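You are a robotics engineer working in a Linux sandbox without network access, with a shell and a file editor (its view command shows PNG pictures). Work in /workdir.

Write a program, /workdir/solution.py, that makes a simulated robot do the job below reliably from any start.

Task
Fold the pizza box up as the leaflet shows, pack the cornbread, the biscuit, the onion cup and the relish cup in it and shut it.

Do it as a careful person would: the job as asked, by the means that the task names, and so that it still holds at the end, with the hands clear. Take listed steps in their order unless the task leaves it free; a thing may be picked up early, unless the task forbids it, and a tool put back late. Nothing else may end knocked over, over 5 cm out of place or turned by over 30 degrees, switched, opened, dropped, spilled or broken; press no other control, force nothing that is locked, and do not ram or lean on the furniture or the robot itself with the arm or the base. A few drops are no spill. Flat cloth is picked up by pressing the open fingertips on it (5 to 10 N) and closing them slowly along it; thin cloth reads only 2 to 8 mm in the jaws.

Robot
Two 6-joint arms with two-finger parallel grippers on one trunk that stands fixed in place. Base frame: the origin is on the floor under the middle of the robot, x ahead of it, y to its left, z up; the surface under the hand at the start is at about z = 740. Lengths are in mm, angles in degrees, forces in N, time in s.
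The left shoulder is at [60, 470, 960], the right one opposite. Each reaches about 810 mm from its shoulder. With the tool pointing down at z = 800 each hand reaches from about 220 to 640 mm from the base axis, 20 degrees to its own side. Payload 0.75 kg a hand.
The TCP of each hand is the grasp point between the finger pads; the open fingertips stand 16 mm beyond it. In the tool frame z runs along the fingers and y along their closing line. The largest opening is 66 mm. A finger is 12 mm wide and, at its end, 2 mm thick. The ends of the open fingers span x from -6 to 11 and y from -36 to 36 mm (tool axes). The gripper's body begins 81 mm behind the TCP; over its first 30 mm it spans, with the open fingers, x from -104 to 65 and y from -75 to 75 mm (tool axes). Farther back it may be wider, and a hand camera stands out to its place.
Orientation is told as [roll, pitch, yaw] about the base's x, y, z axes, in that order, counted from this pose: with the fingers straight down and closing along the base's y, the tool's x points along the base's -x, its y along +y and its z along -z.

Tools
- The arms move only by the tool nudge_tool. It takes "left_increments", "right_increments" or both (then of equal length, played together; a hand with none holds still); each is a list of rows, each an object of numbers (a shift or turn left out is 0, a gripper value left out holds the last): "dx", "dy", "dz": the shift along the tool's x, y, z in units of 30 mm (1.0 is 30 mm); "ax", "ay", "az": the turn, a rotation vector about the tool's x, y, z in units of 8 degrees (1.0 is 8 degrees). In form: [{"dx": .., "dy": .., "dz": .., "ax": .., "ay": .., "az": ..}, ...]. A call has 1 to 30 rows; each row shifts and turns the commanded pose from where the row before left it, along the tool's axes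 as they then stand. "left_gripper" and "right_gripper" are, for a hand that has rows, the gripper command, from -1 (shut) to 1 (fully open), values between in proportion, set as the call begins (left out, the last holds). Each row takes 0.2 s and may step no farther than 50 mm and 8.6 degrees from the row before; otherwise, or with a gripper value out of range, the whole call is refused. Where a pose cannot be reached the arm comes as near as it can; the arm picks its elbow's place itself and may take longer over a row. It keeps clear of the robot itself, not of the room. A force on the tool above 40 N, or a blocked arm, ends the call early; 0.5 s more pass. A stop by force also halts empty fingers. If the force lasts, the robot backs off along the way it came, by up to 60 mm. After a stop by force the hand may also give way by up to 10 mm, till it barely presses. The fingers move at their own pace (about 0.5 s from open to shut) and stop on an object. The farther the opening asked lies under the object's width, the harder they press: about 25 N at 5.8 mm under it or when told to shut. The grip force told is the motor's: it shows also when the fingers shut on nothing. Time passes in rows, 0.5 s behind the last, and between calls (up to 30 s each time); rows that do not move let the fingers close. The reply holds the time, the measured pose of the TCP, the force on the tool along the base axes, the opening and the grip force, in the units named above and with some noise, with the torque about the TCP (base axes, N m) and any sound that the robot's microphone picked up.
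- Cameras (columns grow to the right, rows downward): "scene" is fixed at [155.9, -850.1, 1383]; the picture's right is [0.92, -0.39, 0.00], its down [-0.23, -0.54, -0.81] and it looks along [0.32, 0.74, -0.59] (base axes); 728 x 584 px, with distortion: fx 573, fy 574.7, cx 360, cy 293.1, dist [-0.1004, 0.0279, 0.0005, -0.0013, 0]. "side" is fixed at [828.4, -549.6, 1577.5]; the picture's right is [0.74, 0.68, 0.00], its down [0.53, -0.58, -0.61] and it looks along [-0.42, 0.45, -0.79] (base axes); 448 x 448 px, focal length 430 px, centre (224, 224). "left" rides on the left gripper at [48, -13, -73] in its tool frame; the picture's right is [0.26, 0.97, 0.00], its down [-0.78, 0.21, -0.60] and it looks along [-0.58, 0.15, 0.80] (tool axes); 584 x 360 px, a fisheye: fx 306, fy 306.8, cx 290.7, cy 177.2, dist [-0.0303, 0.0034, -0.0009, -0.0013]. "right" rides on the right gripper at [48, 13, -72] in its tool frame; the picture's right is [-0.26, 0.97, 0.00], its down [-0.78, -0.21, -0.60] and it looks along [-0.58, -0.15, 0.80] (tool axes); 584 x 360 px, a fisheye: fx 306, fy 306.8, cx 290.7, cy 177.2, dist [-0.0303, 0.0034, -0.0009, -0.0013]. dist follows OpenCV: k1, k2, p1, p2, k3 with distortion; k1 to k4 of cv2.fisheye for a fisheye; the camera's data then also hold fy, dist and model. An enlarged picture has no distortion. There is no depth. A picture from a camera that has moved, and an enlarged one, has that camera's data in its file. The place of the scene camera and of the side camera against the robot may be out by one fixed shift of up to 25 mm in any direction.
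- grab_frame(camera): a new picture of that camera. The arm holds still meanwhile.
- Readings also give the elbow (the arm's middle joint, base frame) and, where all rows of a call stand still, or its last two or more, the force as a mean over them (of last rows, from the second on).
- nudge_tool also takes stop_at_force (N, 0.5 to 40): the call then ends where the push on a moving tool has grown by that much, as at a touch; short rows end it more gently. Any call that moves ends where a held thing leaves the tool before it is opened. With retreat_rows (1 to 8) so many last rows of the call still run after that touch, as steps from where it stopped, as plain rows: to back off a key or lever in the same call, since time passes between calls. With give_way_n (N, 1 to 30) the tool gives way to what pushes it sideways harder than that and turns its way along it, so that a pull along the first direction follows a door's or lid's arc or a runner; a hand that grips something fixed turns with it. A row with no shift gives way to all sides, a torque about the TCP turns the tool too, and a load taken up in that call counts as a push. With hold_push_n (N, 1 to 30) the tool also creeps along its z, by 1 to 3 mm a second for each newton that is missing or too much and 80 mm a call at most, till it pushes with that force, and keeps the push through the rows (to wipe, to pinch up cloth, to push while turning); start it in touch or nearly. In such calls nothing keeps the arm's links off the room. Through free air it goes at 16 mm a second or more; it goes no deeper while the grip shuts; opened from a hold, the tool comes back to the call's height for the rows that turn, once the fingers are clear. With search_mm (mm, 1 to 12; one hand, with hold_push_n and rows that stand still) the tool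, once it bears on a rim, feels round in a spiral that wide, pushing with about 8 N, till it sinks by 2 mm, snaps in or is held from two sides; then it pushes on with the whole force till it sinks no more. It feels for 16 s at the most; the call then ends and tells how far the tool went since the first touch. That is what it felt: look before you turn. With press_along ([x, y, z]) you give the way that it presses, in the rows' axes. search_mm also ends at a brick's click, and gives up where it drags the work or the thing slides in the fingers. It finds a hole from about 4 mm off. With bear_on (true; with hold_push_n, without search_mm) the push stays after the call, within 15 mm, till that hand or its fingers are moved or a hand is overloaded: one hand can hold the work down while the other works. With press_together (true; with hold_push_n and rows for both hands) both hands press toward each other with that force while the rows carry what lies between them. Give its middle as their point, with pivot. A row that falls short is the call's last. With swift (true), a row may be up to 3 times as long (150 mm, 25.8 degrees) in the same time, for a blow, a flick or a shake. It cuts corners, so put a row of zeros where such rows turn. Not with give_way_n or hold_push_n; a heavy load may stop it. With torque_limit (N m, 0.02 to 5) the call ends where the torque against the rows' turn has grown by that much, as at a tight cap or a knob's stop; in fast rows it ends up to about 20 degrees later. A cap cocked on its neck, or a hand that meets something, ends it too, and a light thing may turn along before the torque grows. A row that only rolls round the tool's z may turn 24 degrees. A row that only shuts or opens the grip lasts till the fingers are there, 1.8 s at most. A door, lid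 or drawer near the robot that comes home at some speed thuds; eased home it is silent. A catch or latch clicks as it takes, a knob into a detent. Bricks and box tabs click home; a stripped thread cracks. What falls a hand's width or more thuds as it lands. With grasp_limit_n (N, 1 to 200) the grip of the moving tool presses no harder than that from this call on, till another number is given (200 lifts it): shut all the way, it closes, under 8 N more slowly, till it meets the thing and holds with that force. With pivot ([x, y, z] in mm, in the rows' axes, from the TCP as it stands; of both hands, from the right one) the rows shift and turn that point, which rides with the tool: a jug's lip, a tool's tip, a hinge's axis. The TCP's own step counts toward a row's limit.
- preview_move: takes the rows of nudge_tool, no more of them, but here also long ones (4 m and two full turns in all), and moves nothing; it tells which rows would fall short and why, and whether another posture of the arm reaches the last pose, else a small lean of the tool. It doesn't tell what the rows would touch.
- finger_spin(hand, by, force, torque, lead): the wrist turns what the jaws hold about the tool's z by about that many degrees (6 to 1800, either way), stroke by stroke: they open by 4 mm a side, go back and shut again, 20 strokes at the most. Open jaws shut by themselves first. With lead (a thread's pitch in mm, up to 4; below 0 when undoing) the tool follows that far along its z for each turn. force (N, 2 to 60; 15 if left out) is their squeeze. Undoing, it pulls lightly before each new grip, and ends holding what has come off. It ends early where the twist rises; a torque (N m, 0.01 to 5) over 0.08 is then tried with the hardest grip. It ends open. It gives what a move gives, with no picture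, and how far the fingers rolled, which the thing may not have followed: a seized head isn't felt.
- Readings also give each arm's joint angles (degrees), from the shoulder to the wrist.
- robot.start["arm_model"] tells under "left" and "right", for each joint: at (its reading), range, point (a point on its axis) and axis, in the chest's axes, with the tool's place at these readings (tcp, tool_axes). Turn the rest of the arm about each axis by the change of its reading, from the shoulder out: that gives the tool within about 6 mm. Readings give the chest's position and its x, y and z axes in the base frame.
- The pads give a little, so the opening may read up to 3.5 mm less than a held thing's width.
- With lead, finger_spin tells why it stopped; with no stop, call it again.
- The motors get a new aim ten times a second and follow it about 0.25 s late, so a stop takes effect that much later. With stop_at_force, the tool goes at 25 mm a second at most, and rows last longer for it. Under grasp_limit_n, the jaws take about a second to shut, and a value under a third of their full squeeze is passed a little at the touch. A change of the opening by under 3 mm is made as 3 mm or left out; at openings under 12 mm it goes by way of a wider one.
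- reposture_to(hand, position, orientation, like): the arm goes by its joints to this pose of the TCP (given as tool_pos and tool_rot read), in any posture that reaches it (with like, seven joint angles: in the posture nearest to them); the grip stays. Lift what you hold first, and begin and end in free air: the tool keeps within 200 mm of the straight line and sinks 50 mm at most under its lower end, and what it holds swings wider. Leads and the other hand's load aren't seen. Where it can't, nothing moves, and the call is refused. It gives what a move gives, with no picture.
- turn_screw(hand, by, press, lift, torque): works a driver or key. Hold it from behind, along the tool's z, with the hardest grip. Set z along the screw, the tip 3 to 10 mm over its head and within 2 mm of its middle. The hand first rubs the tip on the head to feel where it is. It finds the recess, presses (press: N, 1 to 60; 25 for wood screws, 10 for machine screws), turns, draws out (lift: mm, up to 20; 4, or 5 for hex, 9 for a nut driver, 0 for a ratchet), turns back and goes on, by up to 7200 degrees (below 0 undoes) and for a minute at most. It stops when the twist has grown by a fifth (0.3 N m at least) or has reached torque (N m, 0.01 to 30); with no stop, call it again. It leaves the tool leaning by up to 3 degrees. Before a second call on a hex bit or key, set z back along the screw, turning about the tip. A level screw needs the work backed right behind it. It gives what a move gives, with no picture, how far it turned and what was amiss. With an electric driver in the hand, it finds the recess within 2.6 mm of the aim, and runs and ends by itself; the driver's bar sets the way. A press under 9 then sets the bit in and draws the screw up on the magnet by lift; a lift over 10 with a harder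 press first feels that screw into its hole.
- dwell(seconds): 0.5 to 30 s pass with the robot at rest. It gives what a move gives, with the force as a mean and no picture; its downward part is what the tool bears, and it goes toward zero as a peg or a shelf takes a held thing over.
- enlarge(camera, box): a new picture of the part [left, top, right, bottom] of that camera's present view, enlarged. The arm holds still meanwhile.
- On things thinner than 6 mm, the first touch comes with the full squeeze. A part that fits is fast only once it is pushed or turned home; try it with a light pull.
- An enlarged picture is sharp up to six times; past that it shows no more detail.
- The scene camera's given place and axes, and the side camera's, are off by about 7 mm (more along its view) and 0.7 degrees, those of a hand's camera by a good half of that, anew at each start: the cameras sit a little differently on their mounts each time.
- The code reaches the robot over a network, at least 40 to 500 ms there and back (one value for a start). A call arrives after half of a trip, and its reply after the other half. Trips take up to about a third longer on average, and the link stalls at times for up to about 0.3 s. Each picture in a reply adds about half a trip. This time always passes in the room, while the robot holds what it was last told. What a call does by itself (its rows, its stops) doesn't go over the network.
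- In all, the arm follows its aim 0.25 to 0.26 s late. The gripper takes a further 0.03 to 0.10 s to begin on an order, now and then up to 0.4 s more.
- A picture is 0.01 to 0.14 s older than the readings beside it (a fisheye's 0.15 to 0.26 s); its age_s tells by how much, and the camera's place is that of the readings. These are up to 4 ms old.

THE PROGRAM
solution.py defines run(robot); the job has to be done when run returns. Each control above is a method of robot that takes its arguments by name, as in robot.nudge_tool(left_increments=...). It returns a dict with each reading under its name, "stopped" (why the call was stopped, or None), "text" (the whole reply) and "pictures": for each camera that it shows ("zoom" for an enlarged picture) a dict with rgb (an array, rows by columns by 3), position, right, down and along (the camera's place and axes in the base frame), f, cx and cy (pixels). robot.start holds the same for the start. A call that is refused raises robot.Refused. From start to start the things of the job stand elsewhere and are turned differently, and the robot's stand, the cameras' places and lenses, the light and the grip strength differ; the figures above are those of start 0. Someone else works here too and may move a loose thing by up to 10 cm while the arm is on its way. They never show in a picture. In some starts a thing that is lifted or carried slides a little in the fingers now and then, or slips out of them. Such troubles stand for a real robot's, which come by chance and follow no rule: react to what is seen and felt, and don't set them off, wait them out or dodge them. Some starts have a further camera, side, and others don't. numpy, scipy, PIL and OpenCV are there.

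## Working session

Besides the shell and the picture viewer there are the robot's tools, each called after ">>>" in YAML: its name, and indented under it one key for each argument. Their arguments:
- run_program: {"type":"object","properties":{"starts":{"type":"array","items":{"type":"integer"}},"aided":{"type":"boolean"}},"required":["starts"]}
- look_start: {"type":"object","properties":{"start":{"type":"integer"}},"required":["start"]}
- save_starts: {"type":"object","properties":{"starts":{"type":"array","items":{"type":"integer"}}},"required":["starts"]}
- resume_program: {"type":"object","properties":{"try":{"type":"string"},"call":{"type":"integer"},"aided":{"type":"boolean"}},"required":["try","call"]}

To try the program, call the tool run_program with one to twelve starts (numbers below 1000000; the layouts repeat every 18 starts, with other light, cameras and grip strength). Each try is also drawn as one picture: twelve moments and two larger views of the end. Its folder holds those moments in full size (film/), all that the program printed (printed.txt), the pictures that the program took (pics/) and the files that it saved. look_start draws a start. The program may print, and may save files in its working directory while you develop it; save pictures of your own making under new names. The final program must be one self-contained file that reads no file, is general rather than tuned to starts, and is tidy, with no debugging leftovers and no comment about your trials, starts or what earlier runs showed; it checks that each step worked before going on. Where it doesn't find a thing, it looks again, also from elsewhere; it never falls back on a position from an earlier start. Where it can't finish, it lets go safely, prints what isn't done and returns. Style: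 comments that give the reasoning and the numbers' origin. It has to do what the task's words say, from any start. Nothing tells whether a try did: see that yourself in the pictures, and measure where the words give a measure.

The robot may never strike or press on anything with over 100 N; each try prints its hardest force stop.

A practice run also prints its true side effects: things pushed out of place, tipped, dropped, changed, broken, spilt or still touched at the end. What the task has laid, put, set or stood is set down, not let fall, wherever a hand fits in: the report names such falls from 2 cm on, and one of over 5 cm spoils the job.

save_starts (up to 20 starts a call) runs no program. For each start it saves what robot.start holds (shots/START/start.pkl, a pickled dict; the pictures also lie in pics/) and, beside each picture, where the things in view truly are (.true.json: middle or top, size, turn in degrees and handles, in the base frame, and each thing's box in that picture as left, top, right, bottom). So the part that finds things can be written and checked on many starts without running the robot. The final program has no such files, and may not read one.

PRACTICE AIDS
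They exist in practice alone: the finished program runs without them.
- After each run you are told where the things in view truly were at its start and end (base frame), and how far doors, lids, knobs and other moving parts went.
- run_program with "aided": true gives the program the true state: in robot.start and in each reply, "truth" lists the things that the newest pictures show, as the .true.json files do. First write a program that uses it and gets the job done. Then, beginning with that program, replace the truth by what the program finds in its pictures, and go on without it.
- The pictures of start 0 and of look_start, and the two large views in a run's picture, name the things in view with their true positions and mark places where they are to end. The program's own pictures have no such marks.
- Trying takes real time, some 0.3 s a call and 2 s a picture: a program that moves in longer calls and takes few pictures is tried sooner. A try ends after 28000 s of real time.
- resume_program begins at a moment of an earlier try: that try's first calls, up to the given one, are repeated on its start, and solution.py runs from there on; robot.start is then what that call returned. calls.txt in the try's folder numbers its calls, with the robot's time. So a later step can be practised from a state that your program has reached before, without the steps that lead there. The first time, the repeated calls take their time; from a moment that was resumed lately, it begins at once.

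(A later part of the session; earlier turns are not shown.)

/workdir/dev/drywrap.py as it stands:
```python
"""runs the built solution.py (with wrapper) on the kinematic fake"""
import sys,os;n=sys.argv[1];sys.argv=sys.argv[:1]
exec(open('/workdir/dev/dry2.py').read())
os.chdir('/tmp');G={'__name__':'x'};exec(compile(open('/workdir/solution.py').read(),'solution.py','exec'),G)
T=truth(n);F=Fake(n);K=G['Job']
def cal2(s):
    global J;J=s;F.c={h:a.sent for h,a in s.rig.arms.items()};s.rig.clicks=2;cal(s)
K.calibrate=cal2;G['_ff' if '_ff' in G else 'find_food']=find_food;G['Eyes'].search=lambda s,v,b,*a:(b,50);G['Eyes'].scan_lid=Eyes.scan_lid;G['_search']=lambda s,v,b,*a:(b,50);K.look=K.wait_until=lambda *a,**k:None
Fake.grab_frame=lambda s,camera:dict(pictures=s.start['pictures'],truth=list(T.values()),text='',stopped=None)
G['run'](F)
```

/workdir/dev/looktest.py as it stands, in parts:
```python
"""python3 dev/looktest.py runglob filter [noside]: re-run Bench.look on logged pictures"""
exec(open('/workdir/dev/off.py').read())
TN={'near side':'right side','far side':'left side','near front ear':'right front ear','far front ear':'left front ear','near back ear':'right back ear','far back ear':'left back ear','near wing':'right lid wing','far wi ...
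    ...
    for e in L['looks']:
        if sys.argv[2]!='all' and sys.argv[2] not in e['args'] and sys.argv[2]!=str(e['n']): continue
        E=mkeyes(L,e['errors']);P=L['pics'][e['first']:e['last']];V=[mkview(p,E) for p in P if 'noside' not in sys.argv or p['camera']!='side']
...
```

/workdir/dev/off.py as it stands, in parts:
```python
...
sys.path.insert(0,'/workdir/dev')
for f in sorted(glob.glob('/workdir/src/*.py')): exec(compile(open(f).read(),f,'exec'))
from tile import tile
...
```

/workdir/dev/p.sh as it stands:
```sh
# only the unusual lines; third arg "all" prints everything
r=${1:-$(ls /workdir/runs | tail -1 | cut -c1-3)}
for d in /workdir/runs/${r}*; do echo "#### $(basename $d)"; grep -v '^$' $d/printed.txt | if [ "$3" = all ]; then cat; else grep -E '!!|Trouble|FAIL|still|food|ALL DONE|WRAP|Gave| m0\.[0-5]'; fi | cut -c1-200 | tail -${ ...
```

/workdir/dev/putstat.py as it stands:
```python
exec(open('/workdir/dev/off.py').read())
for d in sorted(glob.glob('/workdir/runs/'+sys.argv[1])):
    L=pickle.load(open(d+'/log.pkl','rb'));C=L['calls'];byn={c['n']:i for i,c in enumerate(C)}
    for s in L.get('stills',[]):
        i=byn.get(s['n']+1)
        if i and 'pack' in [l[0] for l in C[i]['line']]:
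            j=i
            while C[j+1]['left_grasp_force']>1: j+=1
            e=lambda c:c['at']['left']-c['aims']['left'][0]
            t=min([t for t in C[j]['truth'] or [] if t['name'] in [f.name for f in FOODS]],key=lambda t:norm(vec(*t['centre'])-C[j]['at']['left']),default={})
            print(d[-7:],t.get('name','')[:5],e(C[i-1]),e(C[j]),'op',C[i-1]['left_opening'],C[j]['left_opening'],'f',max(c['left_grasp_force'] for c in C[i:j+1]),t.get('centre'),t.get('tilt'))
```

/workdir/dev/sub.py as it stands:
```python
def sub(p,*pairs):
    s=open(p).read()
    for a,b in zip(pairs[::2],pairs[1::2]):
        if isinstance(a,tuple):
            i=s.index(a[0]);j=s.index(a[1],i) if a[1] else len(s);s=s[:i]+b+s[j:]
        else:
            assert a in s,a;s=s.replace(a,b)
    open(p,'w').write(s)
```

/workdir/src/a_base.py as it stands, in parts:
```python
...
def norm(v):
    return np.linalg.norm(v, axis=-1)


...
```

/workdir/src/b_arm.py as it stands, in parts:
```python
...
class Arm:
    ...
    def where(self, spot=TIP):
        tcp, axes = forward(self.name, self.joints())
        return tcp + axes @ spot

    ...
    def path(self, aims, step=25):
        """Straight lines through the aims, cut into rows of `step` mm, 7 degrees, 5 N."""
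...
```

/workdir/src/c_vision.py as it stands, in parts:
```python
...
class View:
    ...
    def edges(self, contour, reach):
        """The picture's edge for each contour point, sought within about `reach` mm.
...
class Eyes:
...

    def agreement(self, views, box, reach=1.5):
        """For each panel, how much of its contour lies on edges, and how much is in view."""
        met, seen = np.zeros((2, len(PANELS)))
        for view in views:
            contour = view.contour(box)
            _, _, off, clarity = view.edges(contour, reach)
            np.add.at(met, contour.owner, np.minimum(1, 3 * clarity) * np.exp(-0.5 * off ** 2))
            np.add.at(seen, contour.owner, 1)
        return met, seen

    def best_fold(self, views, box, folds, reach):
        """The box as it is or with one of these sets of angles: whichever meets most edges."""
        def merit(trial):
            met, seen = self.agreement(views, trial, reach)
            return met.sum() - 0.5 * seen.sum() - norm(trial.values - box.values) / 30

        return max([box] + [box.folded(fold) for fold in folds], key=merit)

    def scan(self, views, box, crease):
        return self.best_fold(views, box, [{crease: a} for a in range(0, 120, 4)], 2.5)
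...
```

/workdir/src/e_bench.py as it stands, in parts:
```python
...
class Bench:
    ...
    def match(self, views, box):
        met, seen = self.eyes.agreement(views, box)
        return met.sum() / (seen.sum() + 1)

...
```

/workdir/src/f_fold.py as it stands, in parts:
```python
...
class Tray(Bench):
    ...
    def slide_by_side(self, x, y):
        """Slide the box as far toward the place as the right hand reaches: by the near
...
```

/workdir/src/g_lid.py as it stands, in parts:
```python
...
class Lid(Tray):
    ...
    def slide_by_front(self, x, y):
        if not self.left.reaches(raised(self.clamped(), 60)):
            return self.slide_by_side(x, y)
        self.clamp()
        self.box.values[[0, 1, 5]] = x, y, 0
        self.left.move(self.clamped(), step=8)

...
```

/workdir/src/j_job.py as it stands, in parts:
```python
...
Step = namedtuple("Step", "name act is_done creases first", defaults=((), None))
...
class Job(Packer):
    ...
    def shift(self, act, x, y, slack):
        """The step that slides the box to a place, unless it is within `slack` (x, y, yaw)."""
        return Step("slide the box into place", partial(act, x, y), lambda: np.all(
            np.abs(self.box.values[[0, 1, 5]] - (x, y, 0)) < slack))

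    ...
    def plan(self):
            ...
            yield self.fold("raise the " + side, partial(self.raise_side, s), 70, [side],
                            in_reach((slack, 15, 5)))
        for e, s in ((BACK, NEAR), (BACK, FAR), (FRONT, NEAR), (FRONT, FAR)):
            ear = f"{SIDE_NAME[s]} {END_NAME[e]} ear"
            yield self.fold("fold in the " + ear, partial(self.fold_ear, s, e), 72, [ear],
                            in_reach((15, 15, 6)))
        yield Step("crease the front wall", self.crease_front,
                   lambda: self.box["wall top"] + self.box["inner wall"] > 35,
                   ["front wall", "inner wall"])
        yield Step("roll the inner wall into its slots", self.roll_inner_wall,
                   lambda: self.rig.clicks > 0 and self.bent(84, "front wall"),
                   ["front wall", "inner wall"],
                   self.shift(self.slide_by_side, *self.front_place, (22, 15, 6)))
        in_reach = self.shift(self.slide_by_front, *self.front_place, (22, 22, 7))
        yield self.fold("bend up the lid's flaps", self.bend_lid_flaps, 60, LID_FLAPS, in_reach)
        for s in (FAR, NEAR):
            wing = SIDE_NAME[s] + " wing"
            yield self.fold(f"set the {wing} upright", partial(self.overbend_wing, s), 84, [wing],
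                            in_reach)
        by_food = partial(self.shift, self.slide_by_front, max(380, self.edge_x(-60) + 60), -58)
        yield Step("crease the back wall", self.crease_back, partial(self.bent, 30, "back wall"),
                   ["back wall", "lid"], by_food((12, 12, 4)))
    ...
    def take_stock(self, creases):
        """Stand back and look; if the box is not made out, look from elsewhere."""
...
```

View /tmp/o.png

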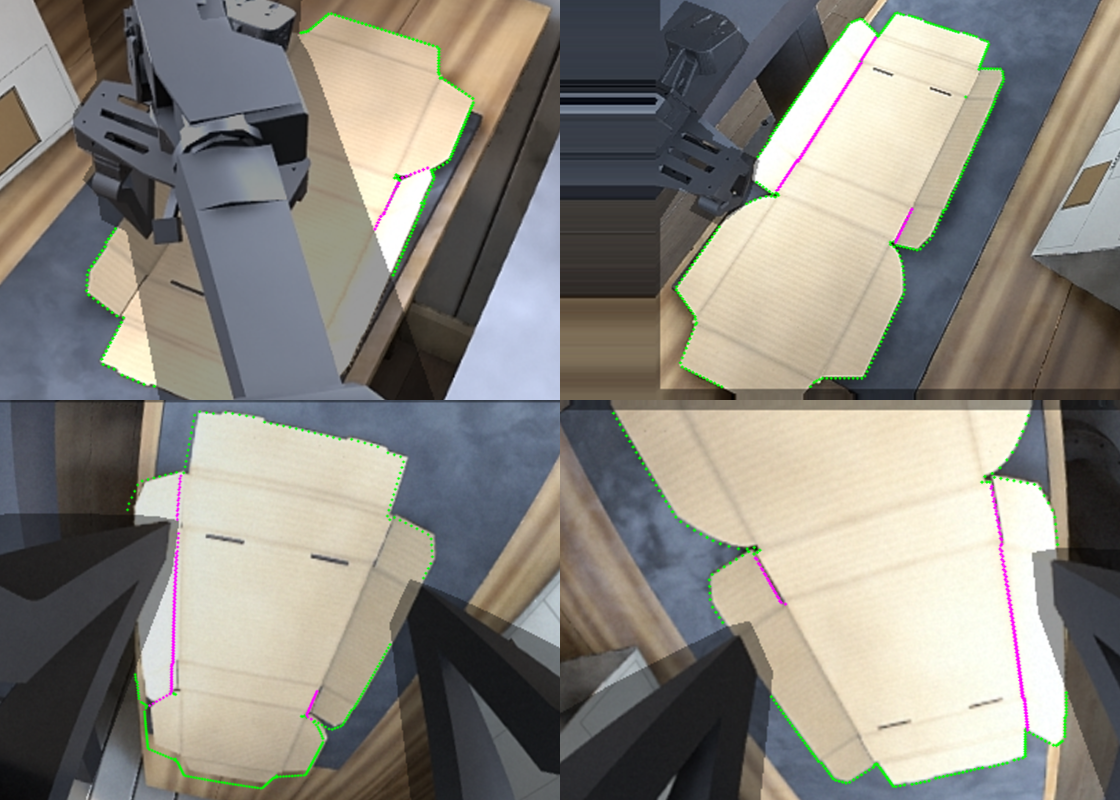

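```bash
cd /workdir && sed -n '/    def contour/,/^class Eyes/p' src/c_vision.py; nproc
```

```text
    def contour(self, box):
        eye, (turns, _) = self.pose[0], box.placed()
        points = box.points(EDGE_OWNER, EDGE_PLACE)
        along = np.einsum("nij,nj->ni", turns[EDGE_OWNER], EDGE_WAY)
        normal = turns[EDGE_OWNER, :, 2]
        across = np.cross(along, unit(points - eye))
        outward = unit(across) * np.sign(dot(across, np.cross(along, normal)))[:, None]
        # Of a cut edge's two rims, the contour is the one farther out in the picture.
        rim = np.sign(dot(outward, normal))[:, None] * CARD / 2
        points = points + rim * normal
        distance = norm(points - eye)
        beyond, behind = box.first_hit(eye, points + 2.5 * outward)
        within, _ = box.first_hit(eye, points - 2.5 * outward)
        hidden = np.minimum(beyond, within + 8) < distance - 6
        facing = np.abs(dot(unit(points - eye), normal)) + 0.01
        runs_on = ((beyond < distance + np.maximum(12, 6 / facing))
                   & (np.abs(dot(turns[behind, :, 2], normal)) > cos(25)))
        keep = (~hidden & ~runs_on & (norm(across) > 0.25)
                & (sample(self.clear, self.project(points[None]))[0] > 0.99))
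        return Contour(EDGE_OWNER[keep], (EDGE_PLACE + rim * UP)[keep], points[keep],
                       outward[keep], np.isinf(beyond[keep]))

    def edges(self, contour, reach):
        """The picture's edge for each contour point, sought within about `reach` mm.

        Gives its pixel, its normal, how far off it lies and how clear it is (0 to 1)."""
        pixels = self.project(contour.points)
        normal = self.project(contour.points + contour.outward) - pixels
        radius = np.clip(reach * norm(normal), 1.5, 40)[:, None]
        normal = unit(normal)
        span = int(2 * radius.max(initial=1)) + 4
        offsets = np.arange(-span, span + 1.0)
        line = pixels[:, None] + normal[:, None] * offsets[:, None]
        kraft, shade, clear = (sample(m, line) for m in (self.kraft, self.shade, self.clear))
        # Against the board, kraft falls by about 0.5; between panels only the shade changes.
        fall, change = kraft[:, :-2] - kraft[:, 2:], np.abs(shade[:, :-2] - shade[:, 2:])
        slope = np.where(contour.outline[:, None], fall / 0.2 + change / 1.2, change / 0.25)
        before, here, after, offsets = slope[:, :-2], slope[:, 1:-1], slope[:, 2:], offsets[2:-2]
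        strength = np.tanh(here) * (here > np.maximum(before, after)) * (clear[:, 4:] > 0.99)
        best = (np.arange(len(pixels)),
                np.argmax(strength * np.exp(-0.5 * (offsets / radius) ** 2), 1))
        off = offsets[best[1]] + np.clip(
            (after - before)[best] / (4 * here - 2 * before - 2 * after + 1e-6)[best], -0.5, 0.5)
        clarity = np.clip(strength[best] - 0.1, 0, 1) * (np.abs(off) < 2 * radius[:, 0])
        return pixels + normal * off[:, None], normal, off / radius[:, 0], clarity

    def contrast(self, contour, moves, margin):
        """How card-like it is just inside the outline and how unlike just outside,
        summed, for each of several (turn, shifts) of the whole contour."""
        points, out = contour.points[contour.outline][::3], contour.outward[contour.outline][::3]
        scores = []
        for axes, shifts in moves:
            pair = [self.project((points + side * margin * out) @ axes.T + shifts[:, None])
                    for side in (-1, 1)]
            step = np.clip(sample(self.kraft, pair[0]) - sample(self.kraft, pair[1]), -0.4, 0.4)
            scores.append((step * sample(self.clear, pair[0]) * sample(self.clear, pair[1])).sum(1))
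        return np.array(scores) / 0.4


# How far things may be from what is told (one standard deviation, mm and degrees).
FIXED_MOUNT = vec(15, 15, 15, 0.8, 0.8, 0.8)
HAND_MOUNT = vec(0.6, 0.6, 0.8, 0.4, 0.4, 0.4)  # once the fingertips have been found
ARM_MISREADING = vec(1, 0.7, 0.7, 3, 3, 3, 0, 0.06, 0.08, 0.3, 0.3, 0)
# What no calibration explains in a single picture: its pose, and blur's
# widening of the card (pixels).
JITTER = {True: vec(0.4, 0.4, 0.4, 0.08, 0.08, 0.08, 0.5),
          False: vec(0.3, 0.3, 0.3, 0.01, 0.01, 0.01, 0.5)}


class Eyes:
2
```

```bash
cd /workdir && grep -n "agreement" src/*.py dev/*.py | cut -c1-120; cat > /tmp/e.py <<'E'
import sys;sys.path.insert(0,'dev')
from sub import sub
sub('src/c_vision.py',
('    def agreement(','        return max([box] + [box.folded'),
'''    def agreement(self, views, box, reach=1.5):
        """For each contour point in view: how well it lies on an edge (0 to 1), and
        whether it is on the outline."""
        met, outline = [], []
        for view in views:
            contour = view.contour(box)
            _, _, off, clarity = view.edges(contour, reach)
            met.append(np.minimum(1, 3 * clarity) * np.exp(-0.5 * off ** 2))
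            outline.append(contour.outline)
        return np.concatenate(met), np.concatenate(outline)

    def best_fold(self, views, box, folds, reach):
        """The box as it is or with one of these sets of angles: whichever meets most edges.
        Two panels may be lit alike, so an edge that is missing between them counts less."""
        def merit(trial):
            met, outline = self.agreement(views, trial, reach)
            return (met - np.where(outline, 0.5, 0.3)).sum() - norm(trial.values - box.values) / 30

''')
sub('src/e_bench.py','''        met, seen = self.eyes.agreement(views, box)
        return met.sum() / (seen.sum() + 1)''','''        met, _ = self.eyes.agreement(views, box)
        return met.sum() / (len(met) + 1)''')
sub('dev/off.py',"exec(compile(open(f).read(),f,'exec'))","exec(compile(open(f).read().replace(*os.environ.get('SUB','@@|@@').split('|')),f,'exec'))")
sub('dev/looktest.py',"        if sys.argv[2]!='all' and","        if not e['args'] and 'any' in sys.argv: continue\n        if sys.argv[2]!='all' and")
E
python3 /tmp/e.py
export OMP_NUM_THREADS=1 OPENBLAS_NUM_THREADS=1
(SUB='0.5, 0.3)).sum|0.5, 0.5)).sum' python3 dev/looktest.py '06[34]*' all any > /tmp/lt_old.txt 2>&1 &  python3 dev/looktest.py '06[34]*' all any > /tmp/lt_new.txt 2>&1; wait); wc -l /tmp/lt_*.txt; python3 dev/looktest.py '071*' all any
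```

```text
src/c_vision.py:334:    def agreement(self, views, box, reach=1.5):
src/c_vision.py:347:            met, seen = self.agreement(views, trial, reach)
src/e_bench.py:37:        met, seen = self.eyes.agreement(views, box)
  213 /tmp/lt_new.txt
  213 /tmp/lt_old.txt
  426 total
071_start1009 110 m0.68 [ 392.  -205.1    2.7] [397.0, -201.0] ns=48/-1 fs=25/-1 1.7s
071_start1009 138 m0.62 [ 361.4 -213.7    2.8] [367.0, -210.0] fs=63/-1 2.9s
071_start1009 190 m0.66 [ 399.5 -211.5    1.2] [404.0, -208.0] fs=80/-1 1.1s
```

```bash
cd /workdir && cat > /tmp/cmp.py <<'E'
import re,sys
n=0
for a,b in zip(open(sys.argv[1]),open(sys.argv[2])):
    A,B=(dict((k,(float(v),float(t))) for k,v,t in re.findall(r'(\w+)=(-?\d+)/(-?\d+)',x)) for x in (a,b))
    d=[(k,A.get(k),B.get(k)) for k in {*A,*B} if k not in A or k not in B or abs(A[k][0]-B[k][0])>3]
    if d: print(a[:17],d)
E
python3 /tmp/cmp.py /tmp/lt_old.txt /tmp/lt_new.txt
```

```text
063_start2 373 m0 [('iw', (88.0, 84.0), (97.0, 84.0))]
063_start2 493 m0 [('nw', (95.0, 94.0), (60.0, 94.0))]
064_start23 375 m [('iw', (89.0, 84.0), (97.0, 84.0))]
064_start32 110 m [('ns', (34.0, -1.0), (41.0, -1.0))]
064_start34 510 m [('nw', (90.0, 92.0), (47.0, 92.0))]
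064_start35 110 m [('ns', (36.0, -1.0), (45.0, -1.0))]
064_start35 376 m [('iw', (88.0, 84.0), (98.0, 84.0))]
```

```bash
cd /workdir && export OMP_NUM_THREADS=1 OPENBLAS_NUM_THREADS=1
(SUB='0.5, 0.3)).sum|0.5, 0.4)).sum' python3 dev/looktest.py '06[34]*' all any > /tmp/lt_a.txt 2>&1 &  SUB='0.5, 0.3)).sum() - norm(trial.values - box.values) / 30|0.5, 0.4)).sum() - norm(trial.values - box.values) / 5' python3 dev/looktest.py '06[34]*' all any > /tmp/lt_b.txt 2>&1; wait); python3 /tmp/cmp.py /tmp/lt_old.txt /tmp/lt_a.txt; echo; python3 /tmp/cmp.py /tmp/lt_old.txt /tmp/lt_b.txt;  SUB='0.5, 0.3)).sum|0.5, 0.4)).sum' python3 dev/looktest.py '071*' all any
```

```text
064_start32 110 m [('ns', (34.0, -1.0), (41.0, -1.0))]
064_start35 110 m [('ns', (36.0, -1.0), (45.0, -1.0))]

063_start2 373 m0 [('iw', (88.0, 84.0), (97.0, 84.0))]
064_start32 110 m [('ns', (34.0, -1.0), (40.0, -1.0))]
064_start35 110 m [('ns', (36.0, -1.0), (45.0, -1.0))]
071_start1009 110 m0.68 [ 392.  -205.1    2.7] [397.0, -201.0] ns=48/-1 fs=25/-1 1.4s
071_start1009 138 m0.62 [ 361.4 -213.7    2.8] [367.0, -210.0] fs=63/-1 2.3s
071_start1009 190 m0.66 [ 399.5 -211.5    1.2] [404.0, -208.0] fs=80/-1 0.9s
```

```bash
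cd /workdir && cat > /tmp/e.py <<'E'
import sys;sys.path.insert(0,'dev')
from sub import sub
sub('src/c_vision.py','0.5, 0.3)).sum','0.5, 0.4)).sum')
sub('src/j_job.py','''> 35,
                   ["front wall", "inner wall"])''','''> 35,
                   ["front wall", "inner wall"],
                   self.shift(self.slide_by_side, 405, -190, (40, 120, 15)))''')
E
python3 /tmp/e.py; cat dev/mk.py; cat > dev/x_slide.py <<'E'
_plan=Job.plan
def _p(self):
    for s in _plan(self):
        if s.name=='crease the back wall':
            for x,y in ((440,-215),(320,-215)):
                def act(x=x,y=y):
                    if x>400: return self.slide_by_side(x,y)
                    self.slide_by_front(330,-150);self.take_stock(());self.slide_by_side(x,y)
                D=[]
                yield Step('crease the back wall X',lambda:(D.append(1),act()),lambda:bool(D))
                yield s.first
            return
        yield s
Job.plan=_p
E
python3 dev/mk.py run=064_start35 "from=crease the back wall" extra=dev/x_slide.py
```

```text
"""python3 dev/mk.py [run=053_start0] [from=stage] [to=stage] [noside=1] [final=1] [extra=file]"""
import sys,glob,pickle
o=dict(a.split('=') for a in sys.argv[1:])
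s=''.join(open(f).read() for f in sorted(glob.glob('/workdir/src/*.py')))
if 'final' not in o:
    st='';call=0
    if 'run' in o:
        L=pickle.load(open(glob.glob(f"/workdir/runs/{o['run']}*/log.pkl")[0],'rb'))
        call,st=[v for k,v in L['states'].items() if o.get('state',o['from']) in k][0];st=st.hex();print('resume at call',call)
    s+='\nTRIES=%s\n'%o.get('tries','TRIES')
    if 'extra' in o: s+=open(o['extra']).read()
    s+=open('/workdir/dev/wrap.py').read()+f"_FROM,_TO,_CALL,_NOSIDE={o.get('from')!r},{o.get('to')!r},{call},{'noside' in o}\n_STATE={st!r}\n"
open('/workdir/solution.py','w').write(s)
resume at call 501
```

>>> resume_program:
  try: "064_start35"
  call: 501
  aided: true

```text
start 35: the program ran to its end; ended at 1047 s after 85 calls; force stops 0; side effects: none; picture: runs/072_start35/film.png
truly, at the start (base frame, mm): pizza box middle [439.0, -195.0, 753.0], turned -180.0 degrees; cornbread middle [319.0, 116.0, 766.0], turned -88.0 degrees; pizza box inside top [439.0, -197.0, 755.0], turned -180.0 degrees; biscuit middle [399.0, 137.0, 775.0], turned 90.0 degrees; onion cup middle [483.0, 163.0, 770.0], turned 83.0 degrees; relish cup middle [550.0, 136.0, 773.0], turned 84.0 degrees; pizza box right front ear middle [321.0, -73.0, 753.0], turned to -0.0 degrees (shut 90.0, open 0.0); pizza box right side middle [321.0, -196.0, 753.0], turned to 0.0 degrees (shut 90.0, open 0.0); pizza box front wall middle [439.0, -72.0, 753.0], turned to -0.0 degrees (shut 90.0, open 0.0); pizza box wall top middle [438.0, -42.0, 753.0], turned to 0.0 degrees (shut 90.0, open 0.0); black packing board middle [440.0, -217.0, 746.0], turned -90.0 degrees; pizza box inner wall middle [438.0, -13.0, 753.0], turned to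 0.0 degrees (shut 90.0, open 0.0); sheet pan middle [418.0, 188.0, 757.0], turned 79.0 degrees; pizza box right back ear middle [322.0, -318.0, 753.0], turned to 0.0 degrees (shut 90.0, open 0.0); pizza box back wall middle [440.0, -318.0, 753.0], turned to 0.0 degrees (shut 90.0, open 0.0); pizza box left front ear middle [557.0, -72.0, 753.0], turned to -0.0 degrees (shut 90.0, open 0.0)
truly, at the end (base frame, mm): pizza box middle [378.0, -63.0, 753.0], turned 180.0 degrees; cornbread middle [318.0, 117.0, 766.0], turned -88.0 degrees; pizza box inside top [378.0, -64.0, 755.0], turned 180.0 degrees; biscuit middle [399.0, 137.0, 775.0], turned 90.0 degrees; onion cup middle [482.0, 164.0, 770.0], turned 83.0 degrees; relish cup middle [547.0, 137.0, 773.0], turned 85.0 degrees; pizza box lid flap middle [377.0, -400.0, 776.0], turned to 78.3 degrees (shut 90.0, open 0.0); pizza box wall top middle [378.0, 31.0, 807.0], turned to 88.4 degrees (shut 90.0, open 0.0); sheet pan middle [417.0, 188.0, 757.0], turned 79.0 degrees; pizza box front wall middle [378.0, 34.0, 780.0], turned to 89.5 degrees (shut 90.0, open 0.0); pizza box inner wall middle [378.0, 27.0, 781.0], turned to 90.8 degrees (shut 90.0, open 0.0); pizza box right front ear middle [316.0, 31.0, 780.0], turned to 89.6 degrees (shut 90.0, open 0.0); pizza box right lid wing middle [292.0, -307.0, 776.0], turned to 96.3 degrees (shut 90.0, open 0.0); pizza box left lid wing middle [462.0, -308.0, 776.0], turned to 96.5 degrees (shut 90.0, open 0.0); pizza box lid middle [377.0, -304.0, 755.0], turned to -2.3 degrees (shut 90.0, open 0.0); pizza box right side middle [286.0, -62.0, 780.0], turned to 89.7 degrees (shut 90.0, open 0.0)
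truly, parts that move: pizza box right front ear turns from 90 (shut) to 0 (open) degrees: -0 at the start, -4.4 to 145.1 on the way, 89.6 at the end; pizza box right side turns from 90 (shut) to 0 (open) degrees: 0 at the start, 0 to 137.6 on the way, 89.7 at the end; pizza box front wall turns from 90 (shut) to 0 (open) degrees: -0 at the start, -5.2 to 90.2 on the way, 89.5 at the end; pizza box wall top turns from 90 (shut) to 0 (open) degrees: 0 at the start, -0.1 to 95 on the way, 88.4 at the end; pizza box inner wall turns from 90 (shut) to 0 (open) degrees: 0 at the start, 0 to 109.5 on the way, 90.8 at the end; pizza box right back ear turns from 90 (shut) to 0 (open) degrees: 0 at the start, -4.6 to 150.2 on the way, 85.3 at the end; pizza box back wall turns from 90 (shut) to 0 (open) degrees: 0 at the start, 0 to 22 on the way, 2.1 at the end; pizza box left front ear turns from 90 (shut) to 0 (open) degrees: -0 at the start, -5 to 145.3 on the way, 89.6 at the end
```

```bash
cd /workdir && grep -v '^$' runs/072*/printed.txt | cut -c1-220
```

```text
= se back wall X 518 m0.81 [ 438.8 -213.1    0.2] [438.0, -215.0] 0.0 
= box into place 535 m0.79 [381.4 -56.8   0. ] [381.0, -58.0] 0.0 
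= se back wall X 552 m0.79 [ 333.6 -150.9    0.9] [333.0, -152.0] 1.0 
569 m0.79 [ 334.4 -151.     0.7] [334.0, -153.0] 1.0 
= box into place 586 m0.76 [377.7 -61.2   0. ] [378.0, -63.0] 0.0 
== ALL DONE 586 real193
{'nudge_tool': 151, 'scene': 10, 'side': 6, 'right': 8, 'dwell': 5, 'left': 7} cpu 7
```

```bash
cd /workdir; python3 dev/mk.py && python3 dev/drywrap.py 6 2>&1 | grep -v '^$' | tail -3 | cut -c1-300
```

```text
= ack relish cup   food 572 relish cup m0.50 err [-159. -183.   -1.] from [0. 0. 0.]
= shut lid == ALL DONE 601 real22
{'nudge_tool': 16, 'reposture_to': 0, 'scene': 0, 'side': 0, 'right': 0, 'left': 0, 'dwell': 0} cpu 22
```

>>> run_program:
  starts: [1011,1020,1009,1043]
  aided: true

```text
start 1011: the program ran to its end; ended at 1664 s after 796 calls; force stops 0; side effects: none; picture: runs/073_start1011/film.png
truly, at the start (base frame, mm): pizza box middle [449.0, -138.0, 753.0], turned 180.0 degrees; cornbread middle [328.0, 174.0, 772.0], turned -86.0 degrees; pizza box inside top [449.0, -140.0, 755.0], turned 180.0 degrees; biscuit middle [409.0, 179.0, 775.0], turned 88.0 degrees; onion cup middle [491.0, 175.0, 766.0], turned 90.0 degrees; relish cup middle [570.0, 175.0, 766.0], turned 90.0 degrees; pizza box right side middle [331.0, -138.0, 753.0], turned to 0.0 degrees (shut 90.0, open 0.0); pizza box inner wall middle [450.0, 44.0, 754.0], turned to 0.0 degrees (shut 90.0, open 0.0); pizza box right front ear middle [332.0, -15.0, 753.0], turned to -0.0 degrees (shut 90.0, open 0.0); sheet pan middle [487.0, 272.0, 757.0], turned 117.0 degrees; pizza box right back ear middle [331.0, -260.0, 753.0], turned to 0.0 degrees (shut 90.0, open 0.0); pizza box wall top middle [450.0, 15.0, 754.0], turned to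 0.0 degrees (shut 90.0, open 0.0); black packing board middle [449.0, -160.0, 746.0], turned -90.0 degrees; pizza box front wall middle [450.0, -15.0, 753.0], turned to 0.0 degrees (shut 90.0, open 0.0); pizza box back wall middle [449.0, -261.0, 753.0], turned to 0.0 degrees (shut 90.0, open 0.0); pizza box left side middle [568.0, -138.0, 753.0], turned to 0.0 degrees (shut 90.0, open 0.0)
truly, at the end (base frame, mm): pizza box wall top middle [377.0, 38.0, 806.0], turned to 94.8 degrees (shut 90.0, open 0.0); pizza box front wall middle [377.0, 42.0, 780.0], turned to 89.5 degrees (shut 90.0, open 0.0); pizza box inner wall middle [377.0, 34.0, 780.0], turned to 84.4 degrees (shut 90.0, open 0.0); sheet pan middle [487.0, 273.0, 756.0], turned 117.0 degrees; pizza box lid middle [376.0, -62.0, 803.0], turned to 94.3 degrees (shut 90.0, open 0.0); pizza box right side middle [284.0, -54.0, 780.0], turned to 89.8 degrees (shut 90.0, open 0.0); pizza box left lid wing middle [460.0, -60.0, 782.0], turned to 95.7 degrees (shut 90.0, open 0.0); pizza box left side middle [467.0, -56.0, 780.0], turned to 89.8 degrees (shut 90.0, open 0.0); pizza box back wall middle [375.0, -153.0, 780.0], turned to 87.8 degrees (shut 90.0, open 0.0); black packing board middle [449.0, -159.0, 746.0], turned -90.0 degrees
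truly, parts that move: pizza box right side turns from 90 (shut) to 0 (open) degrees: 0 at the start, 0 to 137.5 on the way, 89.8 at the end; pizza box inner wall turns from 90 (shut) to 0 (open) degrees: 0 at the start, 0 to 109.6 on the way, 84.4 at the end; pizza box right front ear turns from 90 (shut) to 0 (open) degrees: -0 at the start, -4.2 to 146.3 on the way, 89.6 at the end; pizza box right back ear turns from 90 (shut) to 0 (open) degrees: 0 at the start, -4.4 to 150.1 on the way, 89.5 at the end; pizza box wall top turns from 90 (shut) to 0 (open) degrees: 0 at the start, -0.2 to 95 on the way, 94.8 at the end; pizza box front wall turns from 90 (shut) to 0 (open) degrees: 0 at the start, -7.5 to 90.4 on the way, 89.5 at the end; pizza box back wall turns from 90 (shut) to 0 (open) degrees: 0 at the start, 0 to 90.5 on the way, 87.8 at the end; pizza box left side turns from 90 (shut) to 0 (open) degrees: 0 at the start, 0 to 138.2 on the way, 89.8 at the end

start 1020: the program ran to its end; ended at 1359 s after 756 calls; force stops 0; side effects: none; picture: runs/073_start1020/film.png
truly, at the start (base frame, mm): pizza box middle [408.0, -102.0, 754.0], turned 180.0 degrees; cornbread middle [305.0, 183.0, 774.0], turned -78.0 degrees; pizza box inside top [408.0, -104.0, 755.0], turned 180.0 degrees; biscuit middle [379.0, 199.0, 769.0], turned 102.0 degrees; onion cup middle [452.0, 222.0, 773.0], turned 101.0 degrees; relish cup middle [528.0, 209.0, 766.0], turned 89.0 degrees; pizza box right side middle [289.0, -102.0, 754.0], turned to -0.0 degrees (shut 90.0, open 0.0); black packing board middle [408.0, -124.0, 746.0], turned -90.0 degrees; pizza box right front ear middle [290.0, 21.0, 754.0], turned to -0.0 degrees (shut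 90.0, open 0.0); pizza box front wall middle [408.0, 21.0, 754.0], turned to -0.0 degrees (shut 90.0, open 0.0); pizza box right back ear middle [289.0, -224.0, 753.0], turned to 0.0 degrees (shut 90.0, open 0.0); pizza box wall top middle [408.0, 51.0, 754.0], turned to 0.0 degrees (shut 90.0, open 0.0); pizza box back wall middle [407.0, -225.0, 753.0], turned to 0.0 degrees (shut 90.0, open 0.0); pizza box inner wall middle [408.0, 81.0, 753.0], turned to 0.0 degrees (shut 90.0, open 0.0); pizza box left side middle [526.0, -102.0, 754.0], turned to -0.0 degrees (shut 90.0, open 0.0); sheet pan middle [434.0, 251.0, 757.0], turned -65.0 degrees
truly, at the end (base frame, mm): pizza box wall top middle [376.0, 38.0, 806.0], turned to 93.7 degrees (shut 90.0, open 0.0); pizza box front wall middle [375.0, 41.0, 780.0], turned to 89.5 degrees (shut 90.0, open 0.0); sheet pan middle [433.0, 252.0, 757.0], turned -65.0 degrees; pizza box inner wall middle [376.0, 34.0, 780.0], turned to 85.5 degrees (shut 90.0, open 0.0); pizza box lid middle [379.0, -62.0, 803.0], turned to 94.2 degrees (shut 90.0, open 0.0); pizza box right side middle [287.0, -58.0, 780.0], turned to 89.8 degrees (shut 90.0, open 0.0); pizza box right lid wing middle [293.0, -62.0, 782.0], turned to 94.8 degrees (shut 90.0, open 0.0); pizza box left lid wing middle [464.0, -57.0, 782.0], turned to 94.3 degrees (shut 90.0, open 0.0); pizza box left side middle [470.0, -53.0, 780.0], turned to 89.8 degrees (shut 90.0, open 0.0); pizza box back wall middle [381.0, -153.0, 780.0], turned to 87.8 degrees (shut 90.0, open 0.0); pizza box left back ear middle [444.0, -147.0, 780.0], turned to 89.5 degrees (shut 90.0, open 0.0); black packing board middle [407.0, -123.0, 746.0], turned -90.0 degrees
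truly, parts that move: pizza box right side turns from 90 (shut) to 0 (open) degrees: -0 at the start, -0 to 137.5 on the way, 89.8 at the end; pizza box right front ear turns from 90 (shut) to 0 (open) degrees: -0 at the start, -4.2 to 145.9 on the way, 89.6 at the end; pizza box front wall turns from 90 (shut) to 0 (open) degrees: -0 at the start, -7.2 to 90.5 on the way, 89.5 at the end; pizza box right back ear turns from 90 (shut) to 0 (open) degrees: 0 at the start, -4.3 to 150 on the way, 89.5 at the end; pizza box wall top turns from 90 (shut) to 0 (open) degrees: 0 at the start, -0.1 to 95.1 on the way, 93.7 at the end; pizza box back wall turns from 90 (shut) to 0 (open) degrees: 0 at the start, 0 to 87.8 on the way, 87.8 at the end; pizza box inner wall turns from 90 (shut) to 0 (open) degrees: 0 at the start, 0 to 108.5 on the way, 85.5 at the end; pizza box left side turns from 90 (shut) to 0 (open) degrees: -0 at the start, -0 to 137.8 on the way, 89.8 at the end

start 1009: the program ran to its end; ended at 1366 s after 755 calls; force stops 0; side effects: none; picture: runs/073_start1009/film.png
truly, at the start (base frame, mm): pizza box middle [438.0, -76.0, 753.0], turned 180.0 degrees; cornbread middle [323.0, 236.0, 776.0], turned -88.0 degrees; pizza box inside top [438.0, -78.0, 755.0], turned 180.0 degrees; biscuit middle [397.0, 241.0, 769.0], turned 91.0 degrees; onion cup middle [481.0, 237.0, 766.0], turned 90.0 degrees; relish cup middle [560.0, 236.0, 766.0], turned 90.0 degrees; sheet pan middle [443.0, 333.0, 757.0], turned 141.0 degrees; pizza box right side middle [319.0, -75.0, 753.0], turned to 0.0 degrees (shut 90.0, open 0.0); pizza box right front ear middle [321.0, 47.0, 753.0], turned to -0.0 degrees (shut 90.0, open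 0.0); black packing board middle [437.0, -98.0, 746.0], turned -90.0 degrees; pizza box front wall middle [439.0, 47.0, 753.0], turned to 0.0 degrees (shut 90.0, open 0.0); pizza box right back ear middle [319.0, -198.0, 753.0], turned to 0.0 degrees (shut 90.0, open 0.0); pizza box wall top middle [439.0, 77.0, 754.0], turned to 0.0 degrees (shut 90.0, open 0.0); pizza box back wall middle [437.0, -200.0, 753.0], turned to 0.0 degrees (shut 90.0, open 0.0); pizza box inner wall middle [439.0, 106.0, 754.0], turned to 0.0 degrees (shut 90.0, open 0.0); pizza box left side middle [556.0, -77.0, 753.0], turned to 0.0 degrees (shut 90.0, open 0.0)
truly, at the end (base frame, mm): pizza box wall top middle [388.0, 43.0, 806.0], turned to 93.6 degrees (shut 90.0, open 0.0); pizza box front wall middle [388.0, 46.0, 780.0], turned to 89.5 degrees (shut 90.0, open 0.0); pizza box inner wall middle [388.0, 39.0, 780.0], turned to 85.6 degrees (shut 90.0, open 0.0); sheet pan middle [443.0, 334.0, 756.0], turned 141.0 degrees; pizza box lid middle [387.0, -58.0, 803.0], turned to 94.3 degrees (shut 90.0, open 0.0); pizza box right side middle [296.0, -50.0, 780.0], turned to 89.8 degrees (shut 90.0, open 0.0); pizza box right lid wing middle [301.0, -55.0, 782.0], turned to 92.3 degrees (shut 90.0, open 0.0); pizza box left lid wing middle [473.0, -56.0, 782.0], turned to 93.8 degrees (shut 90.0, open 0.0); pizza box left side middle [479.0, -51.0, 780.0], turned to 89.8 degrees (shut 90.0, open 0.0); pizza box back wall middle [387.0, -149.0, 780.0], turned to 87.8 degrees (shut 90.0, open 0.0); black packing board middle [437.0, -98.0, 746.0], turned -90.0 degrees
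truly, parts that move: pizza box right side turns from 90 (shut) to 0 (open) degrees: 0 at the start, 0 to 137.9 on the way, 89.8 at the end; pizza box right front ear turns from 90 (shut) to 0 (open) degrees: -0 at the start, -4.9 to 145.5 on the way, 89.6 at the end; pizza box front wall turns from 90 (shut) to 0 (open) degrees: 0 at the start, -7.4 to 90.4 on the way, 89.5 at the end; pizza box right back ear turns from 90 (shut) to 0 (open) degrees: 0 at the start, -5 to 150.9 on the way, 89.5 at the end; pizza box wall top turns from 90 (shut) to 0 (open) degrees: 0 at the start, -0.1 to 95 on the way, 93.6 at the end; pizza box back wall turns from 90 (shut) to 0 (open) degrees: 0 at the start, 0 to 87.8 on the way, 87.8 at the end; pizza box inner wall turns from 90 (shut) to 0 (open) degrees: 0 at the start, 0 to 109.1 on the way, 85.6 at the end; pizza box left side turns from 90 (shut) to 0 (open) degrees: 0 at the start, 0 to 138.6 on the way, 89.8 at the end

start 1043: the program ran to its end; ended at 1416 s after 774 calls; force stops 0; side effects: none; picture: runs/073_start1043/film.png
truly, at the start (base frame, mm): pizza box middle [439.0, -195.0, 753.0], turned -180.0 degrees; cornbread middle [319.0, 116.0, 766.0], turned -88.0 degrees; pizza box inside top [439.0, -197.0, 755.0], turned -180.0 degrees; biscuit middle [399.0, 137.0, 775.0], turned 90.0 degrees; onion cup middle [483.0, 163.0, 770.0], turned 83.0 degrees; relish cup middle [550.0, 136.0, 773.0], turned 84.0 degrees; pizza box right front ear middle [321.0, -73.0, 753.0], turned to -0.0 degrees (shut 90.0, open 0.0); pizza box right side middle [321.0, -196.0, 753.0], turned to 0.0 degrees (shut 90.0, open 0.0); sheet pan middle [418.0, 188.0, 757.0], turned 79.0 degrees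; pizza box front wall middle [439.0, -72.0, 753.0], turned to -0.0 degrees (shut 90.0, open 0.0); pizza box wall top middle [438.0, -42.0, 753.0], turned to 0.0 degrees (shut 90.0, open 0.0); pizza box inner wall middle [438.0, -13.0, 753.0], turned to 0.0 degrees (shut 90.0, open 0.0); black packing board middle [440.0, -217.0, 746.0], turned -90.0 degrees; pizza box right back ear middle [322.0, -318.0, 753.0], turned to 0.0 degrees (shut 90.0, open 0.0); pizza box back wall middle [440.0, -318.0, 753.0], turned to 0.0 degrees (shut 90.0, open 0.0); pizza box left front ear middle [557.0, -72.0, 753.0], turned to -0.0 degrees (shut 90.0, open 0.0)
truly, at the end (base frame, mm): pizza box wall top middle [382.0, 39.0, 806.0], turned to 94.7 degrees (shut 90.0, open 0.0); sheet pan middle [418.0, 189.0, 757.0], turned 79.0 degrees; pizza box front wall middle [382.0, 42.0, 780.0], turned to 89.5 degrees (shut 90.0, open 0.0); pizza box inner wall middle [382.0, 35.0, 780.0], turned to 84.5 degrees (shut 90.0, open 0.0); pizza box lid flap middle [382.0, 31.0, 779.0], turned to 86.0 degrees (shut 90.0, open 0.0); pizza box lid middle [381.0, -62.0, 804.0], turned to 93.8 degrees (shut 90.0, open 0.0); pizza box right lid wing middle [296.0, -58.0, 783.0], turned to 95.6 degrees (shut 90.0, open 0.0); pizza box right side middle [289.0, -54.0, 780.0], turned to 89.8 degrees (shut 90.0, open 0.0); pizza box left lid wing middle [466.0, -59.0, 783.0], turned to 95.6 degrees (shut 90.0, open 0.0); pizza box left side middle [473.0, -55.0, 780.0], turned to 89.8 degrees (shut 90.0, open 0.0); black packing board middle [439.0, -216.0, 746.0], turned -90.0 degrees; pizza box back wall middle [380.0, -152.0, 780.0], turned to 87.7 degrees (shut 90.0, open 0.0)
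truly, parts that move: pizza box right front ear turns from 90 (shut) to 0 (open) degrees: -0 at the start, -4.1 to 145.4 on the way, 89.6 at the end; pizza box right side turns from 90 (shut) to 0 (open) degrees: 0 at the start, 0 to 137.4 on the way, 89.8 at the end; pizza box front wall turns from 90 (shut) to 0 (open) degrees: -0 at the start, -7.4 to 90.4 on the way, 89.5 at the end; pizza box wall top turns from 90 (shut) to 0 (open) degrees: 0 at the start, -0.2 to 95 on the way, 94.7 at the end; pizza box inner wall turns from 90 (shut) to 0 (open) degrees: 0 at the start, 0 to 109.3 on the way, 84.5 at the end; pizza box right back ear turns from 90 (shut) to 0 (open) degrees: 0 at the start, -4.3 to 151.4 on the way, 89.5 at the end; pizza box back wall turns from 90 (shut) to 0 (open) degrees: 0 at the start, 0 to 87.7 on the way, 87.7 at the end; pizza box left front ear turns from 90 (shut) to 0 (open) degrees: -0 at the start, -5.5 to 145.2 on the way, 89.6 at the end
```

```bash
cd /workdir; for s in 1011 1020 1009 1043; do sh dev/p.sh 073_start$s | cut -c1-200; done; python3 dev/putstat.py '073*' | cut -c1-120; cat dev/fc.py
```

```text
#### 073_start1011
= into its slots   !! 346 stopped in row 4 (left hand): the held thing left the tool; the commanded pose is now the measured one []
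  !! 365  ['heard: click, click']
= pack onion cup   !! 669 stopped in row 7 (left hand): the held thing left the tool; the commanded pose is now the measured one []
Trouble (pack the onion cup): the onion cup is not in the hand
== ALL DONE 796 real3079
#### 073_start1020
= into its slots   !! 366  ['heard: click, click']
== ALL DONE 756 real2765
#### 073_start1009
= into its slots   !! 363  ['heard: click, click']
= pack cornbread   food 581 biscuit m0.24 err [ 8.4  3.2 -1.1] from [-59.4 109.   -3.1]
== ALL DONE 755 real2700
#### 073_start1043
= ase front wall Trouble (crease the front wall): the left hand does not hold the front flap
= into its slots   !! 361 stopped in row 6 (left hand): the held thing left the tool; the commanded pose is now the measured one []
  !! 378  ['heard: click, click']
== ALL DONE 774 real2900
art1009 cornb [-0.2  1.8 -2.6] [-1.4  1.6 -3.8] op 48.2 48.2 f 5.2 [348.0, -86.0, 771.0] 0
art1009 biscu [-0.  -0.2 -3.1] [ 0.5  0.  -2.6] op 49.6 49.6 f 3.8 [416.0, -89.0, 769.0] 1
art1009 onion [ 1.   1.2 -2.1] [ 0.3  1.4 -3.4] op 47.8 47.9 f 4.2 [350.0, -18.0, 769.0] 0
art1009 relis [-2.9  0.3 -3.1] [-3.1  1.7 -3.8] op 45.2 45.2 f 4.4 [415.0, -20.0, 769.0] 0
art1011 cornb [-1.   0.5 -4.6] [-2.4  0.4 -5.5] op 50.0 48.6 f 3.5 [339.0, -89.0, 769.0] 0
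art1011 biscu [-1.7  0.8 -3.1] [-0.7 -2.4 -0.8] op 49.1 49.4 f 4.9 [408.0, -100.0, 770.0] 3
art1011 onion [-2.   0.1 -1.1] [-2.3 -1.4 -0.6] op 48.3 48.3 f 3.7 [341.0, -25.0, 769.0] 0
art1011 relis [-1.4 -0.3 -4.2] [-2.4 -0.8 -2.9] op 47.8 47.8 f 5.3 [407.0, -24.0, 769.0] 1
art1020 cornb [-2.9 -0.5 -3.9] [-5. -1. -5.] op 50.5 48.9 f 3.9 [338.0, -91.0, 769.0] 0
art1020 biscu [-3.6  0.5 -4.5] [-3.  -1.1 -2.1] op 49.1 49.1 f 3.8 [407.0, -92.0, 769.0] 0
art1020 onion [-2.4 -0.4 -4.5] [-3.8 -1.  -1.7] op 48.1 48.1 f 5.1 [339.0, -27.0, 771.0] 6
art1020 relis [-4.  -0.6 -5.2] [-5.2 -1.8 -4.8] op 47.2 47.2 f 4.9 [404.0, -24.0, 769.0] 0
art1043 cornb [-0.1  0.8 -4.3] [-1.   1.2 -3.3] op 47.9 47.9 f 5.8 [343.0, -88.0, 769.0] 0
art1043 biscu [-0.6 -0.1 -3.4] [-0.5 -0.9 -1.6] op 49.4 49.4 f 5.4 [411.0, -95.0, 769.0] 0
art1043 onion [-0.8  1.3 -3.8] [-1.1  0.9 -2.2] op 47.2 47.2 f 5.0 [346.0, -22.0, 769.0] 0
art1043 relis [-2.3 -0.6 -3.1] [-0.7 -0.9 -0.8] op 47.7 47.5 f 5.5 [414.0, -24.0, 771.0] 8
"""python3 dev/fc.py run first last food: calls with left hand and a food's truth"""
exec(open('/workdir/dev/off.py').read())
L=pickle.load(open(glob.glob('/workdir/runs/'+sys.argv[1])[0]+'/log.pkl','rb'));a,b=int(sys.argv[2]),int(sys.argv[3])
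for c in sorted(L['calls']+L['pics'],key=lambda c:c['n']):
    if a<=c['n']<=b:
        t=[t for t in c.get('truth') or [] if sys.argv[4] in t['name']]
        if 'camera' in c and (not t or c['camera']!='left'): continue
        print(c['n'],'t%.1f'%c['clock'],c.get('camera') or '%s:%d'%c['line'][-1],*( (c['at']['left'],c['at']['left']-c['aims']['left'][0]) if 'at' in c else ()),'op',c['left_opening'],'f',c['left_grasp_force'],*([t[0]['centre'],t[0].get('tilt')] if t else []),(c['stopped'] or '')[:20])
```

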